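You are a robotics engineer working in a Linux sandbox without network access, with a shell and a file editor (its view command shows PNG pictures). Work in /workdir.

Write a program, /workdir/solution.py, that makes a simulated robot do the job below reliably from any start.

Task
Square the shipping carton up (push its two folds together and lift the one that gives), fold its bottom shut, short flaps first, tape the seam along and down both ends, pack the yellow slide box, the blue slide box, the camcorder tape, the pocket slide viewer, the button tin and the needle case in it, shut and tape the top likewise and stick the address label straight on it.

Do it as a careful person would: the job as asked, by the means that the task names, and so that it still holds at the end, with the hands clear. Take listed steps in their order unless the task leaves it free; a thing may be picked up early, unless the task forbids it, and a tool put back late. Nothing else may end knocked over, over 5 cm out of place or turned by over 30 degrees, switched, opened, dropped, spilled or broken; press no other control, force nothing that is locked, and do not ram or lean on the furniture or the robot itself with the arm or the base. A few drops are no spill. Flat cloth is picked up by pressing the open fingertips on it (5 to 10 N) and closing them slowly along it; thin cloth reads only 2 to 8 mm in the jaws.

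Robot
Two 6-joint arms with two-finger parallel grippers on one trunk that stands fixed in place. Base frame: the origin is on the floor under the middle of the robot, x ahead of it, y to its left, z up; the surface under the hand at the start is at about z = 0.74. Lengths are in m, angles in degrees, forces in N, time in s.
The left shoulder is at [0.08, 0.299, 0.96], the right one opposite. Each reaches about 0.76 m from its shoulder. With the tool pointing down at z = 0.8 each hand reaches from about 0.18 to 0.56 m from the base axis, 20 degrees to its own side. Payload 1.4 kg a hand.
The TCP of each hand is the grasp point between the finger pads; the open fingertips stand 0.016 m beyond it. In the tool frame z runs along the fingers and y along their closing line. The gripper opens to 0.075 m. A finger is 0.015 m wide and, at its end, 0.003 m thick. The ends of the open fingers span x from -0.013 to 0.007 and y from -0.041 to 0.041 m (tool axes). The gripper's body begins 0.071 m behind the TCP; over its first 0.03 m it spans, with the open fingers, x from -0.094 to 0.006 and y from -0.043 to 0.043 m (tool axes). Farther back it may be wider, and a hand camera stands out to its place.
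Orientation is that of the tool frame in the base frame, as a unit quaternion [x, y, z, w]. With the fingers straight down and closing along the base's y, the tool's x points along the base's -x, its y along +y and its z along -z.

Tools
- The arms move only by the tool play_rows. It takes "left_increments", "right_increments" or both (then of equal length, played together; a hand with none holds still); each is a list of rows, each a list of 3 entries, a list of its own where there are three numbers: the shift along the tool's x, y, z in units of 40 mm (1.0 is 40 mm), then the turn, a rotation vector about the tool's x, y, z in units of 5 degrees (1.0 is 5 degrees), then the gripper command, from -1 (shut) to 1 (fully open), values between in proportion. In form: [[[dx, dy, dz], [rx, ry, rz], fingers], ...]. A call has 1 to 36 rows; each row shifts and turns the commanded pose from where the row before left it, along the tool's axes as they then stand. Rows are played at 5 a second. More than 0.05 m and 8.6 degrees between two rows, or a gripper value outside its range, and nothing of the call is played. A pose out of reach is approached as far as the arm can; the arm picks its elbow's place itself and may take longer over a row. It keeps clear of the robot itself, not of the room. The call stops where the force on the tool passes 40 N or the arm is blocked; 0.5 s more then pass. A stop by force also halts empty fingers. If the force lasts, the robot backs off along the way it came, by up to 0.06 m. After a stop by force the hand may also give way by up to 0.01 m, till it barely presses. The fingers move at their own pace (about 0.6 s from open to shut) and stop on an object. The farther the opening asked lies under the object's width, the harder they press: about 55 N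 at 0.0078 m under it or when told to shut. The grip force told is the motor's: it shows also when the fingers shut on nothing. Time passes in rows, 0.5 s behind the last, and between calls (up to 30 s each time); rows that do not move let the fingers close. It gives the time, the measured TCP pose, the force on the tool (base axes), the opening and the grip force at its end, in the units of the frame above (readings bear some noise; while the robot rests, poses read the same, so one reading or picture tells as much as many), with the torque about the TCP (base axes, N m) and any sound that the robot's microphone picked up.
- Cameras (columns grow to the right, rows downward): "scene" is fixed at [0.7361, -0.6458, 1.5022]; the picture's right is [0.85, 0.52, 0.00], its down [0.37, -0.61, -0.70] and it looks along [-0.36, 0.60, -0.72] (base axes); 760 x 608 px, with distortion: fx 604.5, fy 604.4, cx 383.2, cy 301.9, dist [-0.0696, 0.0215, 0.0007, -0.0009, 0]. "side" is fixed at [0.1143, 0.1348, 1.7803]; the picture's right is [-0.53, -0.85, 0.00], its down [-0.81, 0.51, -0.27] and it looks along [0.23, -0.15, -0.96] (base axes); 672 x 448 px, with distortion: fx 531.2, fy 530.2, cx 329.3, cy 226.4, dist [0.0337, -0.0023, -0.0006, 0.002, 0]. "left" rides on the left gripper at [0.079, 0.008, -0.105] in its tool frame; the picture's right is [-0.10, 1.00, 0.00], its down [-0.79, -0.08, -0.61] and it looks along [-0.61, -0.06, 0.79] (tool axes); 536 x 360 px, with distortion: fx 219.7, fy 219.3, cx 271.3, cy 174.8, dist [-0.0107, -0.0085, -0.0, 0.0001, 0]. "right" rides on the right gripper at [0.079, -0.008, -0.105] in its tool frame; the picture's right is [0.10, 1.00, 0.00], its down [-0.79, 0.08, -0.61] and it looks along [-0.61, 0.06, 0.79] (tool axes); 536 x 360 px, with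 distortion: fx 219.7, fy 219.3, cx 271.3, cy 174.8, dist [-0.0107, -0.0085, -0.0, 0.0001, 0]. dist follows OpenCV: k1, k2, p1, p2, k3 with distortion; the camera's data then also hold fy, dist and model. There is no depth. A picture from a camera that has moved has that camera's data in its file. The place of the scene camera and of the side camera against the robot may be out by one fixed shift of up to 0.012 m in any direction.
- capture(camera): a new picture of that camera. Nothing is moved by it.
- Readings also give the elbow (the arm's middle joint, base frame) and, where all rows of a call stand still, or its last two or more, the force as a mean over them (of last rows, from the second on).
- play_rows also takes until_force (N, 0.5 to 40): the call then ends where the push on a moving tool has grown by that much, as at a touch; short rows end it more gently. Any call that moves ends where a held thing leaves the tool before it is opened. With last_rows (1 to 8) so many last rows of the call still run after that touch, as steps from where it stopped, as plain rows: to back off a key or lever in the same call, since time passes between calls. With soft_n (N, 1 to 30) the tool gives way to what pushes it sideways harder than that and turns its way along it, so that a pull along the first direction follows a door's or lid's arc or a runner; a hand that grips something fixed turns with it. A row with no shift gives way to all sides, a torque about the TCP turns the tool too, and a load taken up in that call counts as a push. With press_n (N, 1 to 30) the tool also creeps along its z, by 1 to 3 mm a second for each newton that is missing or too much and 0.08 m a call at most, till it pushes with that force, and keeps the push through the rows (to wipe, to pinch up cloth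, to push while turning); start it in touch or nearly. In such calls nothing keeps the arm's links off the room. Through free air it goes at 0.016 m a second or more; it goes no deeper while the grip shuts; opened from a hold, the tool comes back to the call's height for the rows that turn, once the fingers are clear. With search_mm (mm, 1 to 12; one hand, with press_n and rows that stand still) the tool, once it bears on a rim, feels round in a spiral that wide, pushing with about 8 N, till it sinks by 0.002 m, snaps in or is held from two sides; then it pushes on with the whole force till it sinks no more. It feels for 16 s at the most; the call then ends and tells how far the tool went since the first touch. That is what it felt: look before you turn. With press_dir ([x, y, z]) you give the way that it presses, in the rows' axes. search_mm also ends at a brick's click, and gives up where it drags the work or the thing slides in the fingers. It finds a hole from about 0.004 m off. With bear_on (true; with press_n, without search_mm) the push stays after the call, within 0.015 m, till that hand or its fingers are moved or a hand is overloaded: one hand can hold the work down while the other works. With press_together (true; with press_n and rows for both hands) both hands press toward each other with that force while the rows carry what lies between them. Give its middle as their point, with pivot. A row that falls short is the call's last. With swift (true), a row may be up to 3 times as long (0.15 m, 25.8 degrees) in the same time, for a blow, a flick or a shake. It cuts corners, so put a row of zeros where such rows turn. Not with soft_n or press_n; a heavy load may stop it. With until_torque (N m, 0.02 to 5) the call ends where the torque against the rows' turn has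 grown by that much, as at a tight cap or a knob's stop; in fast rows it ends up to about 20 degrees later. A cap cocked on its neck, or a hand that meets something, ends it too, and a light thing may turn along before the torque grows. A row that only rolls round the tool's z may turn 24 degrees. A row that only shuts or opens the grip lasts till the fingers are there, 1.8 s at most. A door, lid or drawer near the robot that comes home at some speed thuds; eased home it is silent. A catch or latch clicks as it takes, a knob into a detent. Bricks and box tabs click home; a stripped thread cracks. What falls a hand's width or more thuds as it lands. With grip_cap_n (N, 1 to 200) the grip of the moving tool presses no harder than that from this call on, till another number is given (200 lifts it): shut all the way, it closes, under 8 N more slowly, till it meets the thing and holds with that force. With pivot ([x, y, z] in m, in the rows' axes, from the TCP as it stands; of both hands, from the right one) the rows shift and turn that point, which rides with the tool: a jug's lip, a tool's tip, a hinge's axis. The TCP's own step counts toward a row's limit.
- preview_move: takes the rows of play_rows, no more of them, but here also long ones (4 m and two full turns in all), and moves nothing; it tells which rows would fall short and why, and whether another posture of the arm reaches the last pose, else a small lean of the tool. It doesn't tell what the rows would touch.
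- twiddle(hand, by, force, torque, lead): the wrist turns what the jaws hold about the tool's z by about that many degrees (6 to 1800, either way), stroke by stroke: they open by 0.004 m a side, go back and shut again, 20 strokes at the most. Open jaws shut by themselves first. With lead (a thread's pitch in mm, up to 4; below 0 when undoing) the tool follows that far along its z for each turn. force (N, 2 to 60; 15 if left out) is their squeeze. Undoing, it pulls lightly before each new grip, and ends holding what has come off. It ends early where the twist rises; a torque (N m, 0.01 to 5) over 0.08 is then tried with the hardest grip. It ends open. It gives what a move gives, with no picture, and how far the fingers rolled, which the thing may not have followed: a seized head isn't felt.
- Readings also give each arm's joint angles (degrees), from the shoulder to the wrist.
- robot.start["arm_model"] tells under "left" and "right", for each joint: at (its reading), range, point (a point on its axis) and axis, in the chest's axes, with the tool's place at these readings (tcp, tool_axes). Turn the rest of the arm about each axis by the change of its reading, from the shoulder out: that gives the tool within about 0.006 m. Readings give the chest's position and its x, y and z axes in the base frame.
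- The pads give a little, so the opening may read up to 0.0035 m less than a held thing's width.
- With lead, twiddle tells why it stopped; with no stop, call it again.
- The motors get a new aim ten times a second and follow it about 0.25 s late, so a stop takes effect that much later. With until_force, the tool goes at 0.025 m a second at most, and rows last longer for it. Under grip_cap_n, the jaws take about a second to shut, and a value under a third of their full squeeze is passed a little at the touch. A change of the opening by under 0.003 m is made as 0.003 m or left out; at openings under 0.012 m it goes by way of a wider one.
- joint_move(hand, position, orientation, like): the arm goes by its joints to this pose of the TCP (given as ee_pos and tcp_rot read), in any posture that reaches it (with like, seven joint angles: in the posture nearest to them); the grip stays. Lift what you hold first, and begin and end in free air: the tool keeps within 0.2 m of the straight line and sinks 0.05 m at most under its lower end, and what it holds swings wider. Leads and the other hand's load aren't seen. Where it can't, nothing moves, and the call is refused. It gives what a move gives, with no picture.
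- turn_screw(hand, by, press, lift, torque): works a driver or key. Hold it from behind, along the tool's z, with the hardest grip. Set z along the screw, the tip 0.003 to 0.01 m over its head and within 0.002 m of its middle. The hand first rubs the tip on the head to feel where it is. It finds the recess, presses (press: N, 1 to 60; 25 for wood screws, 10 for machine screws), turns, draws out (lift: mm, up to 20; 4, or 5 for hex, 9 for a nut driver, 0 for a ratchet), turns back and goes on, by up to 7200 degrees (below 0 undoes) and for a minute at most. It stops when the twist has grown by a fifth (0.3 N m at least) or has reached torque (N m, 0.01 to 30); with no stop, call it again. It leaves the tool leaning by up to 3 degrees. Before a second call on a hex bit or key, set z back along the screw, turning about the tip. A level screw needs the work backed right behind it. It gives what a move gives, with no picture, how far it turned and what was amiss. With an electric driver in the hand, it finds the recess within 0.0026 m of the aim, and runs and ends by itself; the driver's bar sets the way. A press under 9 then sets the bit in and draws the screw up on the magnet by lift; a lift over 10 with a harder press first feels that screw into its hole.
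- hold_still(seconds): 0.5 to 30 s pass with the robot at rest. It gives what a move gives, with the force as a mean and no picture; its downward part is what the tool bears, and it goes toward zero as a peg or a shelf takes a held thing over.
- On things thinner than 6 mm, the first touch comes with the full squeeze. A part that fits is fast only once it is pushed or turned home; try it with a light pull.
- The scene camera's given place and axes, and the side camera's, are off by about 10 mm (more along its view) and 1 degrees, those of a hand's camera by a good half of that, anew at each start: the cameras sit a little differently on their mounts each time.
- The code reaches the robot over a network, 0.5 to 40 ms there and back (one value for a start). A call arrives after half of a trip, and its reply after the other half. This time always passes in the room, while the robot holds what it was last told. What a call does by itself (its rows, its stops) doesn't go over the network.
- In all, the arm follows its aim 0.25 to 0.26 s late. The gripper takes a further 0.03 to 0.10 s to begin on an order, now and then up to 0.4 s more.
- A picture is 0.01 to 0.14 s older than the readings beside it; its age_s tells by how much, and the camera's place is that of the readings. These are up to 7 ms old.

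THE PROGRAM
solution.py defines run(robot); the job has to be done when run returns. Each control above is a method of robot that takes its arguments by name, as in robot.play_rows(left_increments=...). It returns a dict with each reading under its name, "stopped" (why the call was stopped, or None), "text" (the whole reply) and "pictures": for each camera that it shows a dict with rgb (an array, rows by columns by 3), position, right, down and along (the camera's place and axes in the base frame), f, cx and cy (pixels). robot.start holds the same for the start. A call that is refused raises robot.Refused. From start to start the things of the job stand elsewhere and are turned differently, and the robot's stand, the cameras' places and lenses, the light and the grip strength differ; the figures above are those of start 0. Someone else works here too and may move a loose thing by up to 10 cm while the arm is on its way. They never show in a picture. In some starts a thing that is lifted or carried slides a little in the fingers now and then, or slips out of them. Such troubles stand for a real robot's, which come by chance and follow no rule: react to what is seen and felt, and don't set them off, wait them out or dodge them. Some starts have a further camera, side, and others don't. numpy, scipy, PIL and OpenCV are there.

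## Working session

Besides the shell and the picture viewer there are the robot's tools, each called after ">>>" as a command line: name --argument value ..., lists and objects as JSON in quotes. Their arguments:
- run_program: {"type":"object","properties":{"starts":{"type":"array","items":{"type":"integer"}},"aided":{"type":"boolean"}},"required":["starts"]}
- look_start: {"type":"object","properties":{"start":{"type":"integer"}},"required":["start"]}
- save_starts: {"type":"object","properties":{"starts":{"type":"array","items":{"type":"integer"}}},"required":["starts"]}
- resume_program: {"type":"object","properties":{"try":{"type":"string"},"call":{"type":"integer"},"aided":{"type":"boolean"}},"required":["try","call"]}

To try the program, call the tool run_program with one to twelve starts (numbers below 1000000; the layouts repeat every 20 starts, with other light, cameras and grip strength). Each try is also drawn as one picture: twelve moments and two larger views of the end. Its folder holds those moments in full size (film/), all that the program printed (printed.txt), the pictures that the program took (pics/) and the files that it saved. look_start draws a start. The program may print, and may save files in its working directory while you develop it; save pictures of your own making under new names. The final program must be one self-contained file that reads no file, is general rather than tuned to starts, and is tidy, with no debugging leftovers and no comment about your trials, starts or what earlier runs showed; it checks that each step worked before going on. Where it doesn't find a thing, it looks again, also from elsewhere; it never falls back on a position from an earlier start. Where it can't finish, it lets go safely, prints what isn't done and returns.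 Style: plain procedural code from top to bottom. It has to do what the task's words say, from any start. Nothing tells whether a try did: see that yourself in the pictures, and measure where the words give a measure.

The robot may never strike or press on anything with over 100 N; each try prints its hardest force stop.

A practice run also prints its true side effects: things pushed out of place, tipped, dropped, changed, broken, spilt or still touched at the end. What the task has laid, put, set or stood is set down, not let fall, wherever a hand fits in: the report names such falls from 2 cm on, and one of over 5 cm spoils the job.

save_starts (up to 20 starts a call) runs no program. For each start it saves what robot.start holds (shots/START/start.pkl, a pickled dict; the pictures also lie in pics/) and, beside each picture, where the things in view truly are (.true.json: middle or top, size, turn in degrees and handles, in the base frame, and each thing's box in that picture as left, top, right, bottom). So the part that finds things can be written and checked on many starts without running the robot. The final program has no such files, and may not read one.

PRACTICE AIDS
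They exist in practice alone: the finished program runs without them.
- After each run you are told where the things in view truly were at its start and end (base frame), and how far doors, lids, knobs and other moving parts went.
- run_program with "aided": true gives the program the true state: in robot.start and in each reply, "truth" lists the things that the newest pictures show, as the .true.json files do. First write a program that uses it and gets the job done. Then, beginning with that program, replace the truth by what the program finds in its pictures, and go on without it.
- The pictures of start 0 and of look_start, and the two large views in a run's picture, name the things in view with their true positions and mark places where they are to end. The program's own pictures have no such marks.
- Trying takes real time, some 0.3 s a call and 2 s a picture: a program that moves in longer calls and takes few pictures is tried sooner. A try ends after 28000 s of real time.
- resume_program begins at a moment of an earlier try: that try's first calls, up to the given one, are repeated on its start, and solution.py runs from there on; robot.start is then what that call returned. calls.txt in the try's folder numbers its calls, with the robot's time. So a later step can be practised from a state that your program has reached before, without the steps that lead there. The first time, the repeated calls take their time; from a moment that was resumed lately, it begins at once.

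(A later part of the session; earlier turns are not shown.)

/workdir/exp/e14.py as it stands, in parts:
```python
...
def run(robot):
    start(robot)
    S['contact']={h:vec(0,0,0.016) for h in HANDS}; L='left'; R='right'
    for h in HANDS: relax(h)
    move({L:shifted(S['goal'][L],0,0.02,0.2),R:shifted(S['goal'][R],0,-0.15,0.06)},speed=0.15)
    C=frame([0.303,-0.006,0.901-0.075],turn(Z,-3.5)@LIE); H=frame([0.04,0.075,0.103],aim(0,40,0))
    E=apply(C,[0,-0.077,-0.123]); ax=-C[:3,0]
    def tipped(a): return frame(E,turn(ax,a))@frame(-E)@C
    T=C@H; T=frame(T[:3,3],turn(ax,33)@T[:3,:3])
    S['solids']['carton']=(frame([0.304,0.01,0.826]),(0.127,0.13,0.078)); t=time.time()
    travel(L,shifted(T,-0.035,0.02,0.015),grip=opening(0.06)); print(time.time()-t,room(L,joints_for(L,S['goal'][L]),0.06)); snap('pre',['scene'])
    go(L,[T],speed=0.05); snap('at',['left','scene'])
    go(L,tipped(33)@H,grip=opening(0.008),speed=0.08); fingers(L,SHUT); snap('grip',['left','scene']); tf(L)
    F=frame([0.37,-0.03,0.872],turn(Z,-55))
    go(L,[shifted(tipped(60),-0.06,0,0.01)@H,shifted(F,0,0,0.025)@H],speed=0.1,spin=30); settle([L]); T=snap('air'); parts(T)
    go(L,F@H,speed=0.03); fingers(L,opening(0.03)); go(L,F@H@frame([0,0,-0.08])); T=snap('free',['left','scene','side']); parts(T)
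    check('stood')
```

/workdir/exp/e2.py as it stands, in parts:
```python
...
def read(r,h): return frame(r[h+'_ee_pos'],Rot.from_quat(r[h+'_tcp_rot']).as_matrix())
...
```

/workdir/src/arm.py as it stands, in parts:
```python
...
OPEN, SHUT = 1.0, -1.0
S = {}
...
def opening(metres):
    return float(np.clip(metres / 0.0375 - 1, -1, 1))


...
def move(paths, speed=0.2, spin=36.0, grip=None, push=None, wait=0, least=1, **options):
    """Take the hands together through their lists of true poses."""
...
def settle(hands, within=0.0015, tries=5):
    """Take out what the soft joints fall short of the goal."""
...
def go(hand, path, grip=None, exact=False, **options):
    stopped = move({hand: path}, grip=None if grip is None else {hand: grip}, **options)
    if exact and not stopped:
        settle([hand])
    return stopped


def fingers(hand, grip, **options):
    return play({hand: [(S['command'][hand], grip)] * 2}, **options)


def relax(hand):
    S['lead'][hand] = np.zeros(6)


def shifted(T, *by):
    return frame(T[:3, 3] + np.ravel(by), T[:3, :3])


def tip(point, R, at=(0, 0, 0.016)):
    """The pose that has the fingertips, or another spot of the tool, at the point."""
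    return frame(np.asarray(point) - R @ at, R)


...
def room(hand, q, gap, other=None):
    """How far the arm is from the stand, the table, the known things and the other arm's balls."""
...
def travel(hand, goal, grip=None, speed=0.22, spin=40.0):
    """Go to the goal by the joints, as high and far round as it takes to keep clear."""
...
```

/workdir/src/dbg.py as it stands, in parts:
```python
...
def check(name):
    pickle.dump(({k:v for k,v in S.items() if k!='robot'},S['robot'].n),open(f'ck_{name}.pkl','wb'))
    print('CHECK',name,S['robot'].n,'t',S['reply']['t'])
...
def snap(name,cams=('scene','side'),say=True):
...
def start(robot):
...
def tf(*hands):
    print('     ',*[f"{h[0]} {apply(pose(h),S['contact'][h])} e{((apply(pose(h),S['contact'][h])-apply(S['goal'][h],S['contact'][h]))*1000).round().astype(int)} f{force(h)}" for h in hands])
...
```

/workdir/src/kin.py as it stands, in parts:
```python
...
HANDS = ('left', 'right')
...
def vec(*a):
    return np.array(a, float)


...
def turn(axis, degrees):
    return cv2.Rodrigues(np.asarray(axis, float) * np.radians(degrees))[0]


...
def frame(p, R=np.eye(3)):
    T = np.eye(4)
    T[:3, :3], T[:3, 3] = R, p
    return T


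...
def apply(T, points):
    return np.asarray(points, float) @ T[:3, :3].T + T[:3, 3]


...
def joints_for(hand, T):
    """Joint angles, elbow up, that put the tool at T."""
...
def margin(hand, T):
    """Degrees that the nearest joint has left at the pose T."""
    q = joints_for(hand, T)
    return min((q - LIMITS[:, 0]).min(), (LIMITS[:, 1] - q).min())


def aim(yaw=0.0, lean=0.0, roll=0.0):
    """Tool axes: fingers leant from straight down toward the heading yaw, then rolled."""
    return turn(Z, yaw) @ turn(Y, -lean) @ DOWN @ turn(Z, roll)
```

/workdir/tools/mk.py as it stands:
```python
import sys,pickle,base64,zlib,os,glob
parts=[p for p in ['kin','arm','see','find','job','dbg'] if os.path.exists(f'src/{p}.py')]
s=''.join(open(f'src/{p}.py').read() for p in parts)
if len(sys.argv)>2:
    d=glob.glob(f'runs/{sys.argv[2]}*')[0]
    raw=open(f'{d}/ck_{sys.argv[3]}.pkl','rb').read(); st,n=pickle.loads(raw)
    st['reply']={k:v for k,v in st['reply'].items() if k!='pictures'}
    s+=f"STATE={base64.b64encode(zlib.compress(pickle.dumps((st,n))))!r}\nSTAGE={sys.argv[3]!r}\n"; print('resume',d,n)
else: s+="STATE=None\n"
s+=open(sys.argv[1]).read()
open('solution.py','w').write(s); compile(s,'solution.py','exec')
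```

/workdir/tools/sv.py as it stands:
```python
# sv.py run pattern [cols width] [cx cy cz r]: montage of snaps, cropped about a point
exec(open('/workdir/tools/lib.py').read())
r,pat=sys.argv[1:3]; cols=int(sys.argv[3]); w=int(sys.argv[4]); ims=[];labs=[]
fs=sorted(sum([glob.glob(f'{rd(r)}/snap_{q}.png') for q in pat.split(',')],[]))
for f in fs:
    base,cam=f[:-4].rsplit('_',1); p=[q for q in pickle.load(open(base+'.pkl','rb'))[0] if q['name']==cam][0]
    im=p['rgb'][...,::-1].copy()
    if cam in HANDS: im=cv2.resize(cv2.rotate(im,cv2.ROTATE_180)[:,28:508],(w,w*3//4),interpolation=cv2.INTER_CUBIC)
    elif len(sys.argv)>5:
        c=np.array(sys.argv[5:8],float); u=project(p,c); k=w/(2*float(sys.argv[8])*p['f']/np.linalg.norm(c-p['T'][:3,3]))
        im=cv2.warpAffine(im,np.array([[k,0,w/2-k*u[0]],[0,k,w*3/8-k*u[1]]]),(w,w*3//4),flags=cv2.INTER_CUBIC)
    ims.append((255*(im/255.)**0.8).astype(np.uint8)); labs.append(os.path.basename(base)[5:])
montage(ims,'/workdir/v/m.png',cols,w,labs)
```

View /workdir/v/m.png

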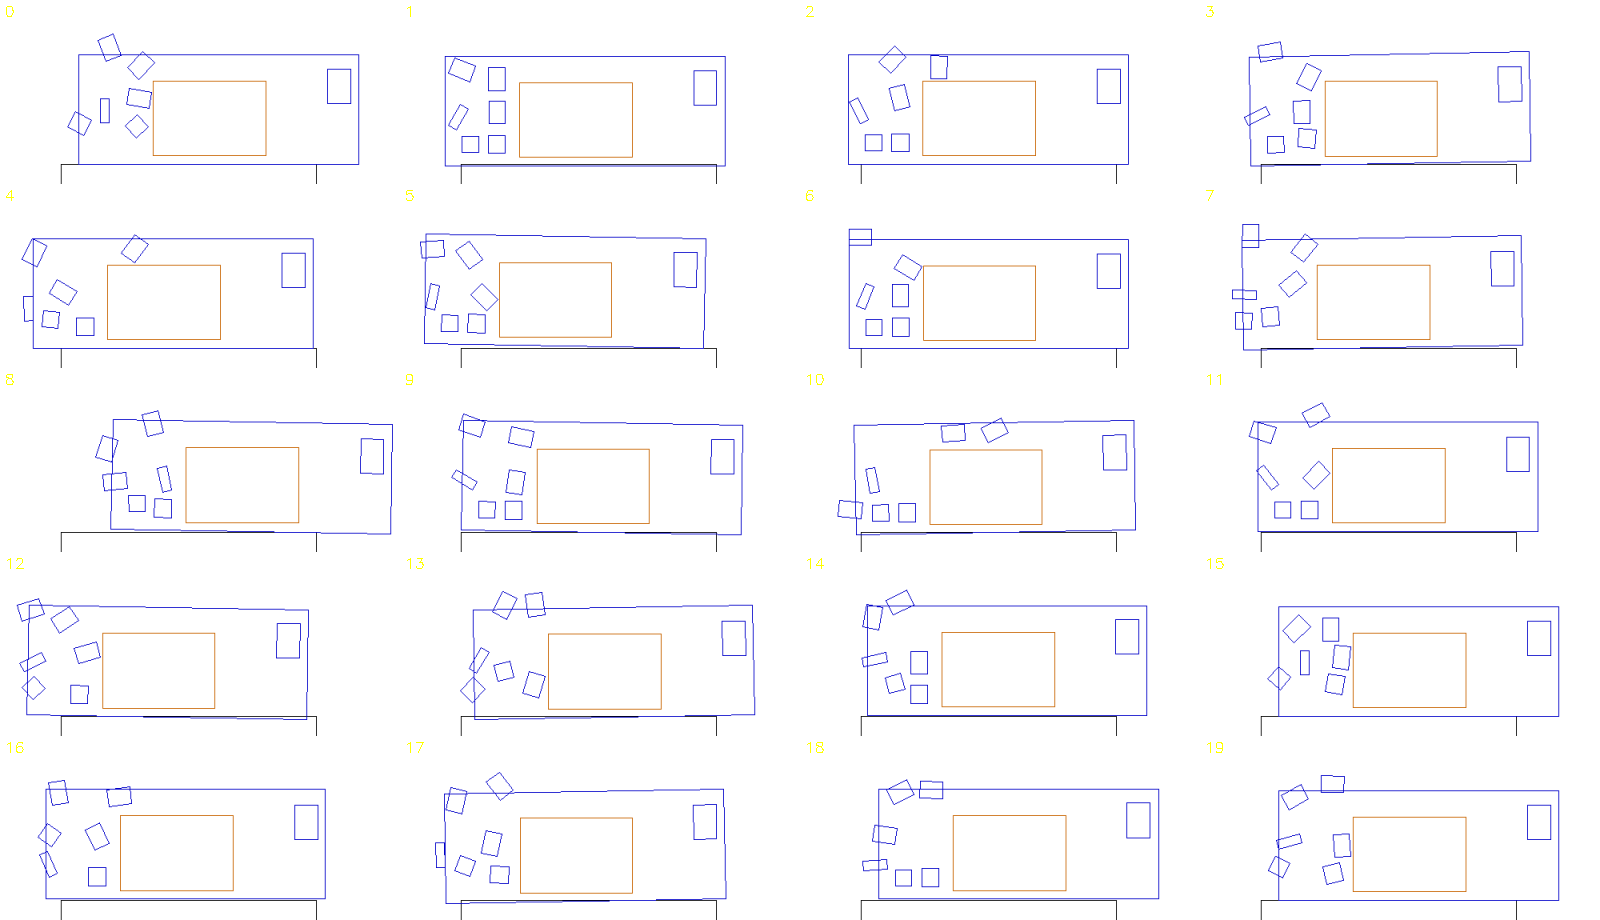

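```bash
cd /workdir && cat >> src/dbg.py <<'E'
def model_parts(th,flap):
    c,s=np.cos(np.radians(th)),np.sin(np.radians(th)); out={}
    walls={'front':(vec(-.075*c,-.075*s,0),Y,.048),'back':(vec(.075*c,.075*s,0),-Y,.048),'right':(vec(.11,0,0),vec(-s,c,0),.044),'left':(vec(-.11,0,0),vec(s,-c,0),.044)}
    for n,(p,inw,h) in walls.items():
        out[n+' wall']=p
        for e,sg in(('bottom',1),('top',-1)):
            a=np.radians(flap.get(f'{n} {e} flap',0)); out[f'{n} {e} flap']=p+sg*Z*(h+.0375*np.cos(a))+inw*.0375*np.sin(a)
    return out
def true_carton(T,guess,th=90):
    obs={n[16:]:np.array(t['centre']) for n,t in T.items() if n.startswith('shipping carton ') and 'now' in t}
    if 'shipping carton' in T: obs['front wall']=np.array(T['shipping carton']['centre'])
    fl={n[16:]:t['now'] for n,t in T.items() if 'now' in t}
    th=fl.get('left wall',fl.get('right wall',180-fl.get('back wall',180-th))); M=model_parts(th,fl)
    def un(x): return frame(guess[:3,3]+x[:3],turn(x[3:],57.3)@guess[:3,:3])
    r=least_squares(lambda x:np.r_[np.ravel([apply(un(x),M[n])-p for n,p in obs.items()]),x*1e-3],np.zeros(6)); C=un(r.x)
    print('    carton',C[:3,3],'x',C[:3,0],'z',C[:3,2],'head %.1f th %.0f res %.4f'%(np.degrees(np.arctan2(C[1,0],C[0,0])),th,abs(r.fun).max()))
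    return C,th
E
cat > exp/e15.py <<'E'
LIE=np.array([-Y,Z,-X]).T
def run(robot):
    st=start(robot); L='left'; R='right'
    S.setdefault('solids',{}); S.setdefault('carried',{})
    if st=='at':
        cx,cy=0.308,0.042
        def both(a,out=0):
            k=np.clip((a-25)/60,0,1) if not out else 1; x,y=cx+0.06*k,cy-0.06*k
            c,s=np.cos(np.radians(a)),np.sin(np.radians(a))
            return {R:tip([x,y-0.107-0.135*c-out,0.744+0.135*s],turn(X,np.clip(10+a,25,38))@aim(0,0),S['contact'][R]),
                    L:tip([x,y+0.11+out/2,0.755],turn(X,-45-15*k)@aim(0,0),S['contact'][L])}
        for a in (18,25,35,50,65,85,105,125):
            F=10 if a<35 else 4
            move(both(a),speed=0.06,push={R:[0,F,-F*a/200],L:[0,-F,-1]},least=3)
            if a in(50,85,125): snap('push%d'%a,['scene']); tf(*HANDS)
        move({h:[both(b,0.004)[h] for b in np.linspace(125,65,7)] for h in HANDS},speed=0.05)
        for h in HANDS: relax(h)
        move({L:[shifted(S['goal'][L],0,0.02,0.02),shifted(S['goal'][L],0,0.03,0.16)],R:shifted(S['goal'][R],0,-0.1,0.06)},speed=0.15)
        S['C']=true_carton(snap('rel'),frame([0.37,-0.03,0.826],LIE)); check('tube')
    C,th=S['C']; top=apply(C,model_parts(th,{})['back wall']); C=frame(top-0.075*C[:3,1],C[:3,:3])
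    H=frame([0.01,0.075,0.105],aim(0,45,0))
    E=apply(C,[0,-0.077,-0.123]); ax=-C[:3,0]
    def tipped(a): return frame(E,turn(ax,a))@frame(-E)@C
    T=C@H; T=frame(T[:3,3],turn(ax,26)@T[:3,:3])
    S['solids']={'top':(C@frame([0,0.075,0]),(0.11,0.002,0.123)),'l':(C@frame([-0.12,0,0]),(0.012,0.075,0.12))}; t=time.time()
    pre=shifted(T,-0.04,0.025,0); print(margin(L,pre),room(L,joints_for(L,pre),0.07))
    travel(L,pre,grip=opening(0.07)); print(time.time()-t); snap('pre',['scene'])
    go(L,[T],speed=0.05); snap('at',['left','scene'])
    go(L,tipped(26)@H,grip=opening(0.008),speed=0.08); fingers(L,SHUT); snap('grip',['left','scene']); tf(L)
    F=frame([0.38,-0.04,0.872],turn(Z,-55))
    go(L,[shifted(tipped(60),-0.09,0,0.01)@H,shifted(F,0,0,0.025)@H],speed=0.1,spin=30); settle([L]); true_carton(snap('air'),F)
    go(L,F@H,speed=0.03); fingers(L,opening(0.03)); go(L,F@H@frame([0,0,-0.08])); S['C']=true_carton(snap('free',['left','scene','side']),F)
    check('stood')
E
python3 tools/mk.py exp/e15.py 024 at
```

```text
resume runs/024_start14 94
```

>>> resume_program --try "024_start14" --call 94 --aided true

```text
start 14: the program ran to its end; ended at 138 s after 35 calls; force stops 2, the hardest at 45 N; side effects: none; picture: runs/029_start14/film.png
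truly, at the start (base frame, m): shipping carton middle [0.313, 0.042, 0.751], turned -90.0 degrees; yellow slide box middle [0.533, 0.291, 0.762], turned 116.0 degrees; shipping carton inside top [0.271, 0.042, 0.827], turned -90.0 degrees; blue slide box middle [0.485, 0.381, 0.764], turned 169.0 degrees; camcorder tape middle [0.336, 0.228, 0.758], turned 0.0 degrees; pocket slide viewer middle [0.231, 0.227, 0.766], turned -90.0 degrees; button tin middle [0.268, 0.307, 0.762], turned -74.0 degrees; needle case middle [0.345, 0.374, 0.759], turned 103.0 degrees; address label middle [0.421, -0.457, 0.824], turned -90.0 degrees; shipping carton back bottom flap middle [0.227, -0.108, 0.76], turned to 0.0 degrees (shut 90.0, open 0.0); shipping carton back wall middle [0.314, -0.107, 0.76], turned to 178.0 degrees (shut 90.0, open 0.0); shipping carton front bottom flap middle [0.226, 0.042, 0.751], turned to 0.0 degrees (shut 90.0, open 0.0); packing board middle [0.343, -0.062, 0.744], turned -90.0 degrees; shipping carton left bottom flap middle [0.23, 0.077, 0.757], turned to 0.0 degrees (shut 90.0, open 0.0); shipping carton left wall middle [0.312, 0.078, 0.757], turned to 2.0 degrees (shut 90.0, open 0.0); shipping carton right bottom flap middle [0.232, -0.143, 0.753], turned to -0.0 degrees (shut 90.0, open 0.0)
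truly, at the end (base frame, m): shipping carton middle [0.367, 0.015, 0.751], turned -91.0 degrees; yellow slide box middle [0.533, 0.29, 0.762], turned 116.0 degrees; shipping carton inside top [0.325, 0.016, 0.827], turned -91.0 degrees; blue slide box middle [0.485, 0.381, 0.764], turned 169.0 degrees; camcorder tape middle [0.336, 0.228, 0.758], turned 0.0 degrees; pocket slide viewer middle [0.231, 0.227, 0.766], turned -90.0 degrees; button tin middle [0.268, 0.307, 0.762], turned -74.0 degrees; needle case middle [0.345, 0.374, 0.759], turned 103.0 degrees; address label middle [0.421, -0.457, 0.824], turned -90.0 degrees; shipping carton back wall middle [0.365, -0.131, 0.787], turned to 167.6 degrees (shut 90.0, open 0.0); shipping carton right wall middle [0.365, -0.169, 0.767], turned to 12.4 degrees (shut 90.0, open 0.0); shipping carton back bottom flap middle [0.279, -0.13, 0.787], turned to 0.0 degrees (shut 90.0, open 0.0); red tape gun middle [0.354, -0.315, 0.778], turned 5.0 degrees; shipping carton back top flap middle [0.452, -0.132, 0.788], turned to -1.0 degrees (shut 90.0, open 0.0); shipping carton right bottom flap middle [0.283, -0.168, 0.767], turned to -0.1 degrees (shut 90.0, open 0.0); shipping carton right top flap middle [0.447, -0.169, 0.767], turned to 0.5 degrees (shut 90.0, open 0.0)
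truly, parts that move: shipping carton back bottom flap turns from 90 (shut) to 0 (open) degrees: 0 at the start, 0 to 0 on the way, 0 at the end; shipping carton back wall turns from 90 (shut) to 0 (open) degrees: 178 at the start, 140.5 to 178 on the way, 167.6 at the end; shipping carton front bottom flap turns from 90 (shut) to 0 (open) degrees: 0 at the start, 0 to 0 on the way, 0 at the end; shipping carton left bottom flap turns from 90 (shut) to 0 (open) degrees: 0 at the start, 0 to 0 on the way, -0 at the end; shipping carton left wall turns from 90 (shut) to 0 (open) degrees: 2 at the start, 2 to 39.6 on the way, 12.4 at the end; shipping carton right bottom flap turns from 90 (shut) to 0 (open) degrees: -0 at the start, -0.1 to -0 on the way, -0.1 at the end; shipping carton front top flap turns from 90 (shut) to 0 (open) degrees: -0.2 at the start, -0.2 to -0.2 on the way, -0.2 at the end; shipping carton left top flap turns from 90 (shut) to 0 (open) degrees: 1.1 at the start, 0.8 to 1.1 on the way, 0.8 at the end
0 push50 [0.332, 0.029, 0.779] -89.0 15 rw=17 lw=17 bw=163 rbf=0 ltf=0 rtf=0 bbf=0
      l [0.331 0.119 0.772] e[-2 -8 17] f[ 1.1 -5.5 -5.6] r [ 0.332 -0.169  0.848] e[-1  8  0] f[-0.5  1.   0.7]
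1 push85 [0.364, 0.002, 0.791] -88.0 22 rw=23 bw=156 lw=23 ltf=0 rtf=0 rbf=0 bbf=0 btf=-1
      l [0.361 0.093 0.777] e[-7  1 22] f[  3.3 -12.4  -7.5] r [ 0.371 -0.153  0.877] e[  3 -16  -1] f[-1.   9.3 -8.9]
  STOP 104 stopped in row 4 (right hand): the force on the tool passed its limit at 45 N (the readings are from after the stop); the commanded pose is now the measured one
2 push125 [0.368, 0.01, 0.787] -90.0 19 rw=34 bw=145 lw=34 ltf=0 rbf=0 rtf=0 bbf=0
      l [0.366 0.105 0.781] e[0 0 0] f[0. 0. 0.] r [ 0.367 -0.138  0.877] e[0 0 0] f[0. 0. 0.]
  STOP 106 stopped in row 9 (right hand): the force on the tool passed its limit at 43 N (the readings are from after the stop); the commanded pose is now the measured one
3 rel [0.367, 0.015, 0.751] -91.0 0 bw=167 lw=12 rw=12 ltf=0 bbf=0 lbf=0
    carton [ 0.366 -0.058  0.77 ] x [-0.013 -1.    -0.006] z [-1.     0.013  0.008] head -90.8 th 12 res 0.0029
CHECK tube 109 t 118.5
15.730718895899713 -0.05929217493728334
  STOP 110 stopped in row 24 (left hand): the arm was blocked (arm near the robot's body); the commanded pose is now the measured one
  TXT 110 left hand out of reach, approached as far as the arm can: row 24 (row 24: the arm would meet the robot's body; short by 0.013 m and 2.0 degrees)
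4.49810266494751
4 pre [0.367, 0.015, 0.751] -91.0 0 bbf=0 rbf=0 bw=167 rw=12 btf=-1 rtf=0
  TXT 112 left hand out of reach, approached as far as the arm can: row 5 (row 5: the arm would meet the robot's body; short by 0.009 m and 2.0 degrees)
5 at [0.367, 0.015, 0.751] -91.0 0 bbf=0 rbf=0 bw=167 rw=12 btf=-1 rtf=0
6 grip [0.367, 0.015, 0.751] -91.0 0 bw=167 rw=12 bbf=0 rbf=0 btf=-1 rtf=0
      l [ 0.364 -0.151  0.869] e[-2 -2  4] f[ 3.4 -3.  -1.2]
7 air [0.367, 0.015, 0.751] -91.0 0 bw=167 rw=12 bbf=0 btf=-1 rbf=0 rtf=0
    carton [ 0.366 -0.058  0.769] x [-0.01  -1.     0.002] z [-1.    0.01 -0.  ] head -90.6 th 12 res 0.0025
8 free [0.367, 0.015, 0.751] -91.0 0 bw=167 rw=12 bbf=0 btf=-1 rbf=0 rtf=0
    carton [ 0.366 -0.058  0.769] x [-0.01  -1.     0.002] z [-1.    0.01 -0.  ] head -90.6 th 12 res 0.0025
CHECK stood 129 t 137.7
```

```bash
cd /workdir && python3 - <<'E'
s=open('exp/e15.py').read()
s=s.replace("tip([x,y+0.11+out/2,0.755],turn(X,-45-15*k)@aim(0,0),S['contact'][L])","tip([x,y+0.115+out/2,0.750],turn(X,-55 if out else -np.interp(a,[30,120],[22,55]))@aim(0,0),S['contact'][L])")
s=s.replace("L:[0,-F,-1]}","L:[0,-F,-3]}").replace("        for a in (18,25","        move({L:shifted(both(18)[L],0,0.008,0.001)},speed=0.05)\n        for a in (18,25")
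s=s.replace("    C,th=S['C'];","    if S['C'][1]<60: return\n    C,th=S['C'];")
open('exp/e15.py','w').write(s)
E
python3 tools/mk.py exp/e15.py 024 at
```

```text
resume runs/024_start14 94
```

>>> resume_program --try "024_start14" --call 94 --aided true

```text
start 14: the program ran to its end; ended at 120 s after 16 calls; force stops 2, the hardest at 45 N; side effects: none; picture: runs/030_start14/film.png
truly, at the start (base frame, m): shipping carton middle [0.313, 0.042, 0.751], turned -90.0 degrees; yellow slide box middle [0.533, 0.291, 0.762], turned 116.0 degrees; shipping carton inside top [0.271, 0.042, 0.827], turned -90.0 degrees; blue slide box middle [0.485, 0.381, 0.764], turned 169.0 degrees; camcorder tape middle [0.336, 0.228, 0.758], turned 0.0 degrees; pocket slide viewer middle [0.231, 0.227, 0.766], turned -90.0 degrees; button tin middle [0.268, 0.307, 0.762], turned -74.0 degrees; needle case middle [0.345, 0.374, 0.759], turned 103.0 degrees; address label middle [0.421, -0.457, 0.824], turned -90.0 degrees; shipping carton back bottom flap middle [0.227, -0.108, 0.76], turned to 0.0 degrees (shut 90.0, open 0.0); shipping carton back wall middle [0.314, -0.107, 0.76], turned to 178.0 degrees (shut 90.0, open 0.0); shipping carton front bottom flap middle [0.226, 0.042, 0.751], turned to 0.0 degrees (shut 90.0, open 0.0); packing board middle [0.343, -0.062, 0.744], turned -90.0 degrees; shipping carton left bottom flap middle [0.23, 0.077, 0.757], turned to 0.0 degrees (shut 90.0, open 0.0); shipping carton left wall middle [0.312, 0.078, 0.757], turned to 2.0 degrees (shut 90.0, open 0.0); shipping carton right bottom flap middle [0.232, -0.143, 0.753], turned to -0.0 degrees (shut 90.0, open 0.0)
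truly, at the end (base frame, m): shipping carton middle [0.361, 0.015, 0.751], turned -90.0 degrees; yellow slide box middle [0.533, 0.291, 0.762], turned 116.0 degrees; shipping carton inside top [0.319, 0.015, 0.827], turned -90.0 degrees; blue slide box middle [0.485, 0.381, 0.764], turned 169.0 degrees; camcorder tape middle [0.336, 0.228, 0.758], turned 0.0 degrees; pocket slide viewer middle [0.231, 0.227, 0.766], turned -90.0 degrees; button tin middle [0.268, 0.307, 0.762], turned -74.0 degrees; needle case middle [0.345, 0.374, 0.759], turned 103.0 degrees; address label middle [0.421, -0.457, 0.824], turned -90.0 degrees; shipping carton left wall middle [0.362, 0.052, 0.771], turned to 12.3 degrees (shut 90.0, open 0.0); shipping carton back wall middle [0.361, -0.132, 0.787], turned to 167.7 degrees (shut 90.0, open 0.0); shipping carton left top flap middle [0.444, 0.051, 0.77], turned to 0.8 degrees (shut 90.0, open 0.0); shipping carton right wall middle [0.36, -0.169, 0.767], turned to 12.3 degrees (shut 90.0, open 0.0); shipping carton left bottom flap middle [0.279, 0.052, 0.771], turned to -0.0 degrees (shut 90.0, open 0.0); shipping carton back bottom flap middle [0.274, -0.131, 0.787], turned to 0.0 degrees (shut 90.0, open 0.0); shipping carton back top flap middle [0.447, -0.132, 0.787], turned to -1.0 degrees (shut 90.0, open 0.0)
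truly, parts that move: shipping carton back bottom flap turns from 90 (shut) to 0 (open) degrees: 0 at the start, 0 to 0 on the way, 0 at the end; shipping carton back wall turns from 90 (shut) to 0 (open) degrees: 178 at the start, 140.5 to 178 on the way, 167.7 at the end; shipping carton front bottom flap turns from 90 (shut) to 0 (open) degrees: 0 at the start, 0 to 0 on the way, 0 at the end; shipping carton left bottom flap turns from 90 (shut) to 0 (open) degrees: 0 at the start, 0 to 0 on the way, -0 at the end; shipping carton left wall turns from 90 (shut) to 0 (open) degrees: 2 at the start, 2 to 39.5 on the way, 12.3 at the end; shipping carton right bottom flap turns from 90 (shut) to 0 (open) degrees: -0 at the start, -0 to -0 on the way, -0 at the end; shipping carton front top flap turns from 90 (shut) to 0 (open) degrees: -0.2 at the start, -0.2 to -0.2 on the way, -0.2 at the end; shipping carton left top flap turns from 90 (shut) to 0 (open) degrees: 1.1 at the start, 0.8 to 1.1 on the way, 0.8 at the end
0 push50 [0.327, 0.008, 0.778] -89.0 14 rw=25 bw=154 lw=25 rbf=0 rtf=0 ltf=0 bbf=0
      l [0.327 0.119 0.76 ] e[ -6 -13  10] f[ 1.5 -2.1 -4.8] r [ 0.332 -0.165  0.85 ] e[-1 11  2] f[-0.7  0.4  0. ]
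1 push85 [0.357, -0.01, 0.783] -88.0 17 rw=35 bw=144 lw=35 rtf=0 rbf=0 btf=-1 ltf=0
      l [0.354 0.102 0.762] e[-14   5  12] f[  3.  -10.   -9.3] r [ 0.365 -0.157  0.872] e[ -3 -20  -7] f[-0.1  8.6 -4. ]
  STOP 105 stopped in row 4 (right hand): the force on the tool passed its limit at 45 N (the readings are from after the stop); the commanded pose is now the measured one
2 push125 [0.363, 0.011, 0.787] -90.0 20 rw=35 bw=144 lw=35 rtf=0 rbf=0 btf=-1 bbf=0
      l [0.363 0.12  0.761] e[0 0 0] f[0. 0. 0.] r [ 0.361 -0.135  0.879] e[0 0 0] f[0. 0. 0.]
  STOP 107 stopped in row 10 (right hand): the force on the tool passed its limit at 44 N (the readings are from after the stop); the commanded pose is now the measured one
3 rel [0.361, 0.015, 0.751] -90.0 0 lw=12 bw=167 ltf=0 rw=12 lbf=0 bbf=0 btf=-1
    carton [ 0.361 -0.058  0.77 ] x [-0.006 -1.    -0.003] z [-1.     0.006  0.004] head -90.3 th 12 res 0.0031
CHECK tube 110 t 119.7
```

```bash
cd /workdir && python3 tools/sv.py 030 '00*,01*,02*' 3 480 0.34 0.0 0.85 0.26
```

```text
(no output)
```

View /workdir/v/m.png

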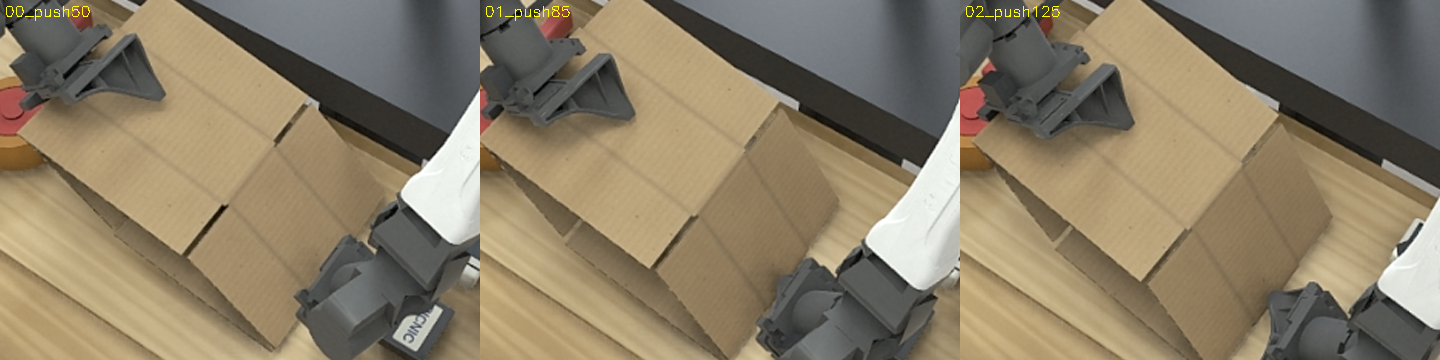

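```bash
cd /workdir && python3 - <<'E'
s=open('exp/e15.py').read()
a=s.index("        def both"); b=s.index("        for h in HANDS: relax")
s=s[:a]+'''        S['contact']={h:vec(0,0,0.016) for h in HANDS}
        def both(a,out=0):
            k=np.clip((a-25)/60,0,1) if not out else 1; x,y=cx+0.06*k,cy-0.06*k
            c,s=np.cos(np.radians(a)),np.sin(np.radians(a))
            return {R:tip([x,y-0.118-0.15*c-out,0.734+0.15*s],turn(X,np.interp(a,[15,60],[8,0]))@aim(0,15*k)),
                    L:tip([x,y+0.116+out/2,0.7505],turn(X,-50 if out else -np.interp(a,[40,120],[10,50]))@aim(0,8*k))}
        move({R:shifted(S['goal'][R],0,-0.045,0.04)})
        move({L:shifted(both(15)[L],0,0.008,0.001),R:shifted(both(15)[R],0,-0.008,0)},grip={R:SHUT},speed=0.05); snap('at',['scene']); tf(*HANDS)
        for a in (25,35,50,65,85,105,125):
            F=3
            move(both(a),speed=0.06,push={R:[0,F,-F*a/150],L:[0,-F,-2]},least=3)
            if a in(35,65,85,125): snap('push%d'%a,['scene']); tf(*HANDS)
        move({h:[both(b,0.004)[h] for b in np.linspace(125,65,7)] for h in HANDS},speed=0.05)
'''+s[b:]
open('exp/e15.py','w').write(s)
E
python3 tools/mk.py exp/e15.py 024 at
```

```text
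resume runs/024_start14 94
```

>>> resume_program --try "024_start14" --call 94 --aided true

```text
start 14: the program ran to its end; ended at 142 s after 37 calls; force stops 0; side effects: none; picture: runs/031_start14/film.png
truly, at the start (base frame, m): shipping carton middle [0.313, 0.042, 0.751], turned -90.0 degrees; yellow slide box middle [0.533, 0.291, 0.762], turned 116.0 degrees; shipping carton inside top [0.271, 0.042, 0.827], turned -90.0 degrees; blue slide box middle [0.485, 0.381, 0.764], turned 169.0 degrees; camcorder tape middle [0.336, 0.228, 0.758], turned 0.0 degrees; pocket slide viewer middle [0.231, 0.227, 0.766], turned -90.0 degrees; button tin middle [0.268, 0.307, 0.762], turned -74.0 degrees; needle case middle [0.345, 0.374, 0.759], turned 103.0 degrees; address label middle [0.421, -0.457, 0.824], turned -90.0 degrees; shipping carton back bottom flap middle [0.227, -0.108, 0.76], turned to 0.0 degrees (shut 90.0, open 0.0); shipping carton back wall middle [0.314, -0.107, 0.76], turned to 178.0 degrees (shut 90.0, open 0.0); shipping carton front bottom flap middle [0.226, 0.042, 0.751], turned to 0.0 degrees (shut 90.0, open 0.0); packing board middle [0.343, -0.062, 0.744], turned -90.0 degrees; shipping carton left bottom flap middle [0.23, 0.077, 0.757], turned to 0.0 degrees (shut 90.0, open 0.0); shipping carton left wall middle [0.312, 0.078, 0.757], turned to 2.0 degrees (shut 90.0, open 0.0); shipping carton right bottom flap middle [0.232, -0.143, 0.753], turned to -0.0 degrees (shut 90.0, open 0.0)
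truly, at the end (base frame, m): shipping carton middle [0.297, -0.038, 0.873], turned -56.0 degrees; yellow slide box middle [0.533, 0.29, 0.762], turned 116.0 degrees; shipping carton inside top [0.36, 0.005, 0.915], turned -56.0 degrees; blue slide box middle [0.485, 0.381, 0.764], turned 169.0 degrees; camcorder tape middle [0.336, 0.228, 0.758], turned 0.0 degrees; pocket slide viewer middle [0.231, 0.227, 0.766], turned -90.0 degrees; button tin middle [0.268, 0.307, 0.762], turned -74.0 degrees; needle case middle [0.345, 0.374, 0.759], turned 103.0 degrees; address label middle [0.421, -0.457, 0.824], turned -90.0 degrees; shipping carton back bottom flap middle [0.446, 0.002, 0.959], turned to -0.9 degrees (shut 90.0, open 0.0); shipping carton left bottom flap middle [0.309, 0.075, 0.955], turned to 0.0 degrees (shut 90.0, open 0.0); shipping carton front bottom flap middle [0.297, -0.037, 0.959], turned to 0.8 degrees (shut 90.0, open 0.0); shipping carton right bottom flap middle [0.433, -0.111, 0.955], turned to -0.0 degrees (shut 90.0, open 0.0); red tape gun middle [0.354, -0.315, 0.778], turned 5.0 degrees; shipping carton back wall middle [0.445, 0.002, 0.873], turned to 109.9 degrees (shut 90.0, open 0.0); shipping carton left wall middle [0.309, 0.075, 0.873], turned to 70.1 degrees (shut 90.0, open 0.0)
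truly, parts that move: shipping carton back bottom flap turns from 90 (shut) to 0 (open) degrees: 0 at the start, -10.2 to 0 on the way, -0.9 at the end; shipping carton back wall turns from 90 (shut) to 0 (open) degrees: 178 at the start, 45 to 178 on the way, 109.9 at the end; shipping carton front bottom flap turns from 90 (shut) to 0 (open) degrees: 0 at the start, 0 to 0.8 on the way, 0.8 at the end; shipping carton left bottom flap turns from 90 (shut) to 0 (open) degrees: 0 at the start, 0 to 0 on the way, 0 at the end; shipping carton left wall turns from 90 (shut) to 0 (open) degrees: 2 at the start, 2 to 135 on the way, 70.1 at the end; shipping carton right bottom flap turns from 90 (shut) to 0 (open) degrees: -0 at the start, -0 to -0 on the way, -0 at the end; shipping carton front top flap turns from 90 (shut) to 0 (open) degrees: -0.2 at the start, -0.2 to 0 on the way, 0 at the end; shipping carton left top flap turns from 90 (shut) to 0 (open) degrees: 1.1 at the start, 0.8 to 5.3 on the way, 1.4 at the end
0 at [0.308, 0.041, 0.751] -88.0 0 lw=15 rw=15 ltf=0 rbf=0 lbf=0 bw=164
      l [0.311 0.166 0.755] e[3 0 3] f[-0.3 -0.1 -1.6] r [ 0.307 -0.23   0.77 ] e[-1 -1 -3] f[-0.5  0.1 -2.4]
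1 push35 [0.313, 0.033, 0.751] -88.0 0 lw=29 rw=29 ltf=0 rbf=0 bw=150 lbf=0 rtf=0
      l [0.315 0.153 0.75 ] e[-3  5 -1] f[ 0.5 -4.2 -4.8] r [ 0.316 -0.209  0.818] e[-2  0 -3] f[0.4 2.  3.8]
2 push65 [0.335, 0.014, 0.751] -85.0 0 lw=55 rw=55 ltf=0 rbf=0 bw=124 lbf=0 rtf=0
      l [0.333 0.135 0.75 ] e[-15  17  -1] f[ 2.2 -8.1 -6.2] r [ 0.346 -0.183  0.868] e[-2 -4 -2] f[-0.2  2.9  2.3]
3 push85 [0.356, -0.003, 0.752] -83.0 1 lw=77 rw=77 ltf=0 rbf=0 lbf=0 bw=102 rtf=0
      l [0.35  0.117 0.75 ] e[-18  19   0] f[  3.4 -11.6 -10.1] r [ 0.372 -0.15   0.887] e[ 4 -1  4] f[ 0.3  3.4 -4.4]
4 push125 [0.363, -0.034, 0.76] -88.0 5 rw=135 lw=135 ltf=5 rbf=0 rtf=0 lbf=0 bw=45
      l [0.368 0.101 0.751] e[0 3 0] f[ 0.2 -4.5 -3.3] r [ 0.364 -0.061  0.851] e[ -4 -12  -6] f[ 0.4  4.  -2.1]
5 rel [0.359, -0.022, 0.751] -88.0 0 lw=75 ltf=1 lbf=0 bw=104 rw=75 btf=-1 rbf=0
    carton [ 0.36  -0.04   0.826] x [ 0.034 -0.999 -0.001] z [-0.999 -0.034  0.001] head -88.1 th 75 res 0.0021
CHECK tube 112 t 123.4
22.391801265064487 0.0048982219467971
3.8142874240875244
6 pre [0.359, -0.022, 0.751] -88.0 0 bbf=0 rbf=0 bw=104 lbf=0 fbf=0 rw=75
7 at [0.359, -0.022, 0.751] -88.0 0 bbf=0 bw=104 rbf=0 rw=75 fbf=0 lbf=0
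  STOP 118 stopped in row 4 (left hand): the held thing left the tool; the commanded pose is now the measured one
8 grip [0.358, -0.003, 0.772] -90.0 13 bbf=-10 bw=114 rbf=0 rw=65 fbf=0 lbf=0 btf=-1
      l [ 0.305 -0.086  0.937] e[ 0 -1  3] f[ 0.3 -0.2 -1. ]
9 air [0.294, -0.039, 0.895] -56.0 87 bbf=-2 bw=109 rbf=0 rw=70 fbf=0 lbf=0
    carton [ 0.368 -0.02   0.899] x [ 0.562 -0.827 -0.014] z [-0.035 -0.04   0.999] head -55.8 th 70 res 0.0018
10 free [0.297, -0.038, 0.873] -56.0 90 bbf=0 lbf=0 fbf=0 rbf=0 bw=109 lw=70
    carton [ 0.371 -0.018  0.873] x [ 0.561 -0.828 -0.001] z [-0.    -0.002  1.   ] head -55.9 th 70 res 0.0022
CHECK stood 131 t 141.5
```

```bash
cd /workdir
cat > exp/e16.py <<'E'
def run(robot):
    st=start(robot); L='left'; R='right'
    C,th=S['C']
    S['solids']={'carton':(C,(0.135,0.075,0.125))}
    def at(a,t=90,out=0.004,r=0.058):
        o={}
        for h,s in ((L,-1),(R,1)):
            n=turn(Z,t-90)@vec(-s,0,0); c,sn=np.cos(np.radians(a)),np.sin(np.radians(a))
            p=vec(0.11*s,0,0.044)+r*(n*sn+Z*c)+out*(-n*c+Z*sn)
            o[h]=C@tip(p,aim(0,35) if h==L else aim(165,35))
        return o
    print([[int(margin(h,at(a)[h])) for a in (0,45,90,135)] for h in HANDS])
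    pre=at(0,th,0.022)
    for h in HANDS: travel(h,pre[h],grip=SHUT)
    settle(HANDS); snap('pre',['scene','left','right']); check('pre')
    def fold(a,t):
        n=C[:3,:3]@vec(np.cos(np.radians(a)),0,-np.sin(np.radians(a))); F=min(3,a/10)
        move(at(a,t),speed=0.05,push={L:F*n,R:F*n*[-1,-1,1]},least=3)
    fold(0,th)
    for a,t in ((15,78),(30,85),(50,90),(70,90),(90,90)):
        fold(a,t); true_carton(snap('f%d'%a,['side']),C); tf(*HANDS)
    for top in (90,115,140):
        for a in range(60,top+1,5):
            if a==top or a%30==0: fold(a,90)
        snap('top',['side']); tf(*HANDS)
        move({h:[at(a,90,0.008)[h] for a in np.linspace(top,25,6)] for h in HANDS},speed=0.06)
        S['C']=true_carton(snap('rel%d'%top),C)
    check('short')
E
python3 tools/mk.py exp/e16.py 031 stood
```

```text
resume runs/031_start14 131
```

>>> resume_program --try "031_start14" --call 131 --aided true

```text
start 14: the program ran to its end; ended at 178 s after 41 calls; force stops 0; side effects: none; picture: runs/032_start14/film.png
truly, at the start (base frame, m): shipping carton middle [0.313, 0.042, 0.751], turned -90.0 degrees; yellow slide box middle [0.533, 0.291, 0.762], turned 116.0 degrees; shipping carton inside top [0.271, 0.042, 0.827], turned -90.0 degrees; blue slide box middle [0.485, 0.381, 0.764], turned 169.0 degrees; camcorder tape middle [0.336, 0.228, 0.758], turned 0.0 degrees; pocket slide viewer middle [0.231, 0.227, 0.766], turned -90.0 degrees; button tin middle [0.268, 0.307, 0.762], turned -74.0 degrees; needle case middle [0.345, 0.374, 0.759], turned 103.0 degrees; address label middle [0.421, -0.457, 0.824], turned -90.0 degrees; shipping carton back bottom flap middle [0.227, -0.108, 0.76], turned to 0.0 degrees (shut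 90.0, open 0.0); shipping carton back wall middle [0.314, -0.107, 0.76], turned to 178.0 degrees (shut 90.0, open 0.0); shipping carton front bottom flap middle [0.226, 0.042, 0.751], turned to 0.0 degrees (shut 90.0, open 0.0); packing board middle [0.343, -0.062, 0.744], turned -90.0 degrees; shipping carton left bottom flap middle [0.23, 0.077, 0.757], turned to 0.0 degrees (shut 90.0, open 0.0); shipping carton left wall middle [0.312, 0.078, 0.757], turned to 2.0 degrees (shut 90.0, open 0.0); shipping carton right bottom flap middle [0.232, -0.143, 0.753], turned to -0.0 degrees (shut 90.0, open 0.0)
truly, at the end (base frame, m): shipping carton middle [0.349, -0.094, 0.873], turned 25.0 degrees; yellow slide box middle [0.533, 0.29, 0.762], turned 116.0 degrees; shipping carton inside top [0.316, -0.025, 0.915], turned 25.0 degrees; blue slide box middle [0.485, 0.381, 0.764], turned 169.0 degrees; camcorder tape middle [0.336, 0.228, 0.758], turned 0.0 degrees; pocket slide viewer middle [0.231, 0.227, 0.766], turned -90.0 degrees; button tin middle [0.268, 0.307, 0.762], turned -74.0 degrees; needle case middle [0.345, 0.374, 0.759], turned 103.0 degrees; address label middle [0.421, -0.457, 0.824], turned -90.0 degrees; shipping carton front bottom flap middle [0.348, -0.093, 0.959], turned to 1.4 degrees (shut 90.0, open 0.0); shipping carton back bottom flap middle [0.39, 0.052, 0.959], turned to 1.5 degrees (shut 90.0, open 0.0); shipping carton back wall middle [0.389, 0.053, 0.873], turned to 131.8 degrees (shut 90.0, open 0.0); shipping carton left bottom flap middle [0.267, -0.067, 0.955], turned to -1.0 degrees (shut 90.0, open 0.0); shipping carton right bottom flap middle [0.471, 0.026, 0.955], turned to -1.3 degrees (shut 90.0, open 0.0); shipping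 carton left wall middle [0.268, -0.067, 0.873], turned to 48.2 degrees (shut 90.0, open 0.0); shipping carton right wall middle [0.47, 0.026, 0.873], turned to 48.2 degrees (shut 90.0, open 0.0)
truly, parts that move: shipping carton back bottom flap turns from 90 (shut) to 0 (open) degrees: 0 at the start, -10.2 to 3.6 on the way, 1.5 at the end; shipping carton back wall turns from 90 (shut) to 0 (open) degrees: 178 at the start, 45 to 178 on the way, 131.8 at the end; shipping carton front bottom flap turns from 90 (shut) to 0 (open) degrees: 0 at the start, -2.3 to 4.6 on the way, 1.4 at the end; shipping carton left bottom flap turns from 90 (shut) to 0 (open) degrees: 0 at the start, -2.6 to 3.5 on the way, -1 at the end; shipping carton left wall turns from 90 (shut) to 0 (open) degrees: 2 at the start, 2 to 135 on the way, 48.2 at the end; shipping carton right bottom flap turns from 90 (shut) to 0 (open) degrees: -0 at the start, -1.3 to 2 on the way, -1.3 at the end; shipping carton front top flap turns from 90 (shut) to 0 (open) degrees: -0.2 at the start, -0.2 to 1.2 on the way, 0.5 at the end; shipping carton left top flap turns from 90 (shut) to 0 (open) degrees: 1.1 at the start, 0.3 to 5.3 on the way, 0.3 at the end
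1.5 -0.8] r [ 0.409 -0.107  0.982] e[-19  -8   8] f[-1.3 -0.1  3.8]
2 f30 [0.302, -0.036, 0.873] -35.0 90 lbf=3 rbf=1 fbf=0 bbf=0 lw=37 rw=37 bw=142
    carton [ 0.378 -0.031  0.873] x [ 0.818 -0.576  0.001] z [-0.     0.002  1.   ] head -35.2 th 37 res 0.0022
      l [0.324 0.048 0.972] e[ 3 -3  3] f[ 1.9 -2.4 -2.3] r [ 0.395 -0.096  0.982] e[-25  -9  13] f[-2.   0.9  0.6]
3 f50 [0.299, -0.026, 0.873] -34.0 90 lbf=3 fbf=-1 rbf=1 bbf=0 lw=27 rw=27 bw=152
    carton [ 0.374 -0.033  0.873] x [ 0.826 -0.563 -0.   ] z [-0.001 -0.001  1.   ] head -34.3 th 27 res 0.0019
      l [0.334 0.039 0.958] e[2 1 0] f[ 1.3 -2.  -3. ] r [ 0.392 -0.085  0.981] e[-17 -11  23] f[-2.4  2.  -5.2]
4 f70 [0.299, -0.018, 0.873] -32.0 90 lbf=3 fbf=-2 bbf=0 rbf=0 lw=19 bw=160 rw=19
    carton [ 0.373 -0.033  0.873] x [ 0.847 -0.531  0.   ] z [-0.001  0.     1.   ] head -32.1 th 19 res 0.0023
      l [0.34  0.036 0.938] e[ 1  7 -3] f[ 1.5 -2.9 -5.6] r [ 0.395 -0.074  0.981] e[ -8 -10  40] f[ -1.9   3.  -11. ]
5 f90 [0.286, -0.014, 0.873] -30.0 90 bbf=0 fbf=-1 lbf=2 rbf=1 lw=13 bw=166 rw=13
    carton [ 0.36  -0.033  0.873] x [ 0.866 -0.501 -0.001] z [-0.001 -0.003  1.   ] head -30.0 th 14 res 0.0022
      l [0.338 0.035 0.917] e[-4 10 -4] f[ 2.  -2.9 -6.8] r [ 0.375 -0.08   0.929] e[-25 -19   8] f[-0.6  0.1 -1.4]
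6 top [0.286, -0.017, 0.873] -28.0 90 bbf=0 fbf=0 lbf=1 rbf=1 lw=13 bw=166 rw=13
      l [0.338 0.032 0.918] e[-4  7 -4] f[ 1.6 -2.2 -6.4] r [ 0.374 -0.081  0.926] e[-26 -20   5] f[-0.5 -0.  -0.7]
7 rel90 [0.322, -0.093, 0.874] -9.0 90 lbf=1 fbf=0 rbf=1 bbf=0 lw=48 rw=48 bw=131 ltf=0
    carton [ 0.381 -0.043  0.874] x [ 0.987 -0.161 -0.001] z [0.001 0.004 1.   ] head -9.3 th 48 res 0.0025
8 top [0.323, -0.072, 0.873] 9.0 90 fbf=3 lw=22 lbf=-2 bw=157 bbf=2 rbf=-1 ftf=0 rw=22
      l [0.344 0.032 0.9  ] e[4 3 4] f[ 0.8 -1.7 -7.7] r [ 0.379 -0.084  0.905] e[-23 -20   9] f[ 0.  -0.3 -1.7]
9 rel115 [0.373, -0.111, 0.873] 15.0 90 fbf=1 lbf=-1 bbf=1 rbf=-1 lw=46 bw=133 rw=46
    carton [ 0.409 -0.043  0.873] x [0.967 0.255 0.001] z [-0.001  0.002  1.   ] head 14.8 th 46 res 0.0021
10 top [0.344, -0.078, 0.873] 20.0 90 fbf=3 lw=29 bw=150 lbf=-1 ftf=0 bbf=1 ltf=0
      l [0.325 0.056 0.869] e[-7 16 -6] f[ 0.  -0.9 -3.2] r [ 0.389 -0.095  0.889] e[-21 -19  13] f[ 0.8 -0.5 -1.8]
11 rel140 [0.349, -0.094, 0.873] 25.0 90 fbf=1 bbf=1 bw=131 lbf=-1 rbf=-1 lw=48 rw=48
    carton [ 0.369 -0.02   0.873] x [0.904 0.427 0.   ] z [-0.  0.  1.] head 25.3 th 48 res 0.0018
CHECK short 172 t 178.0
```

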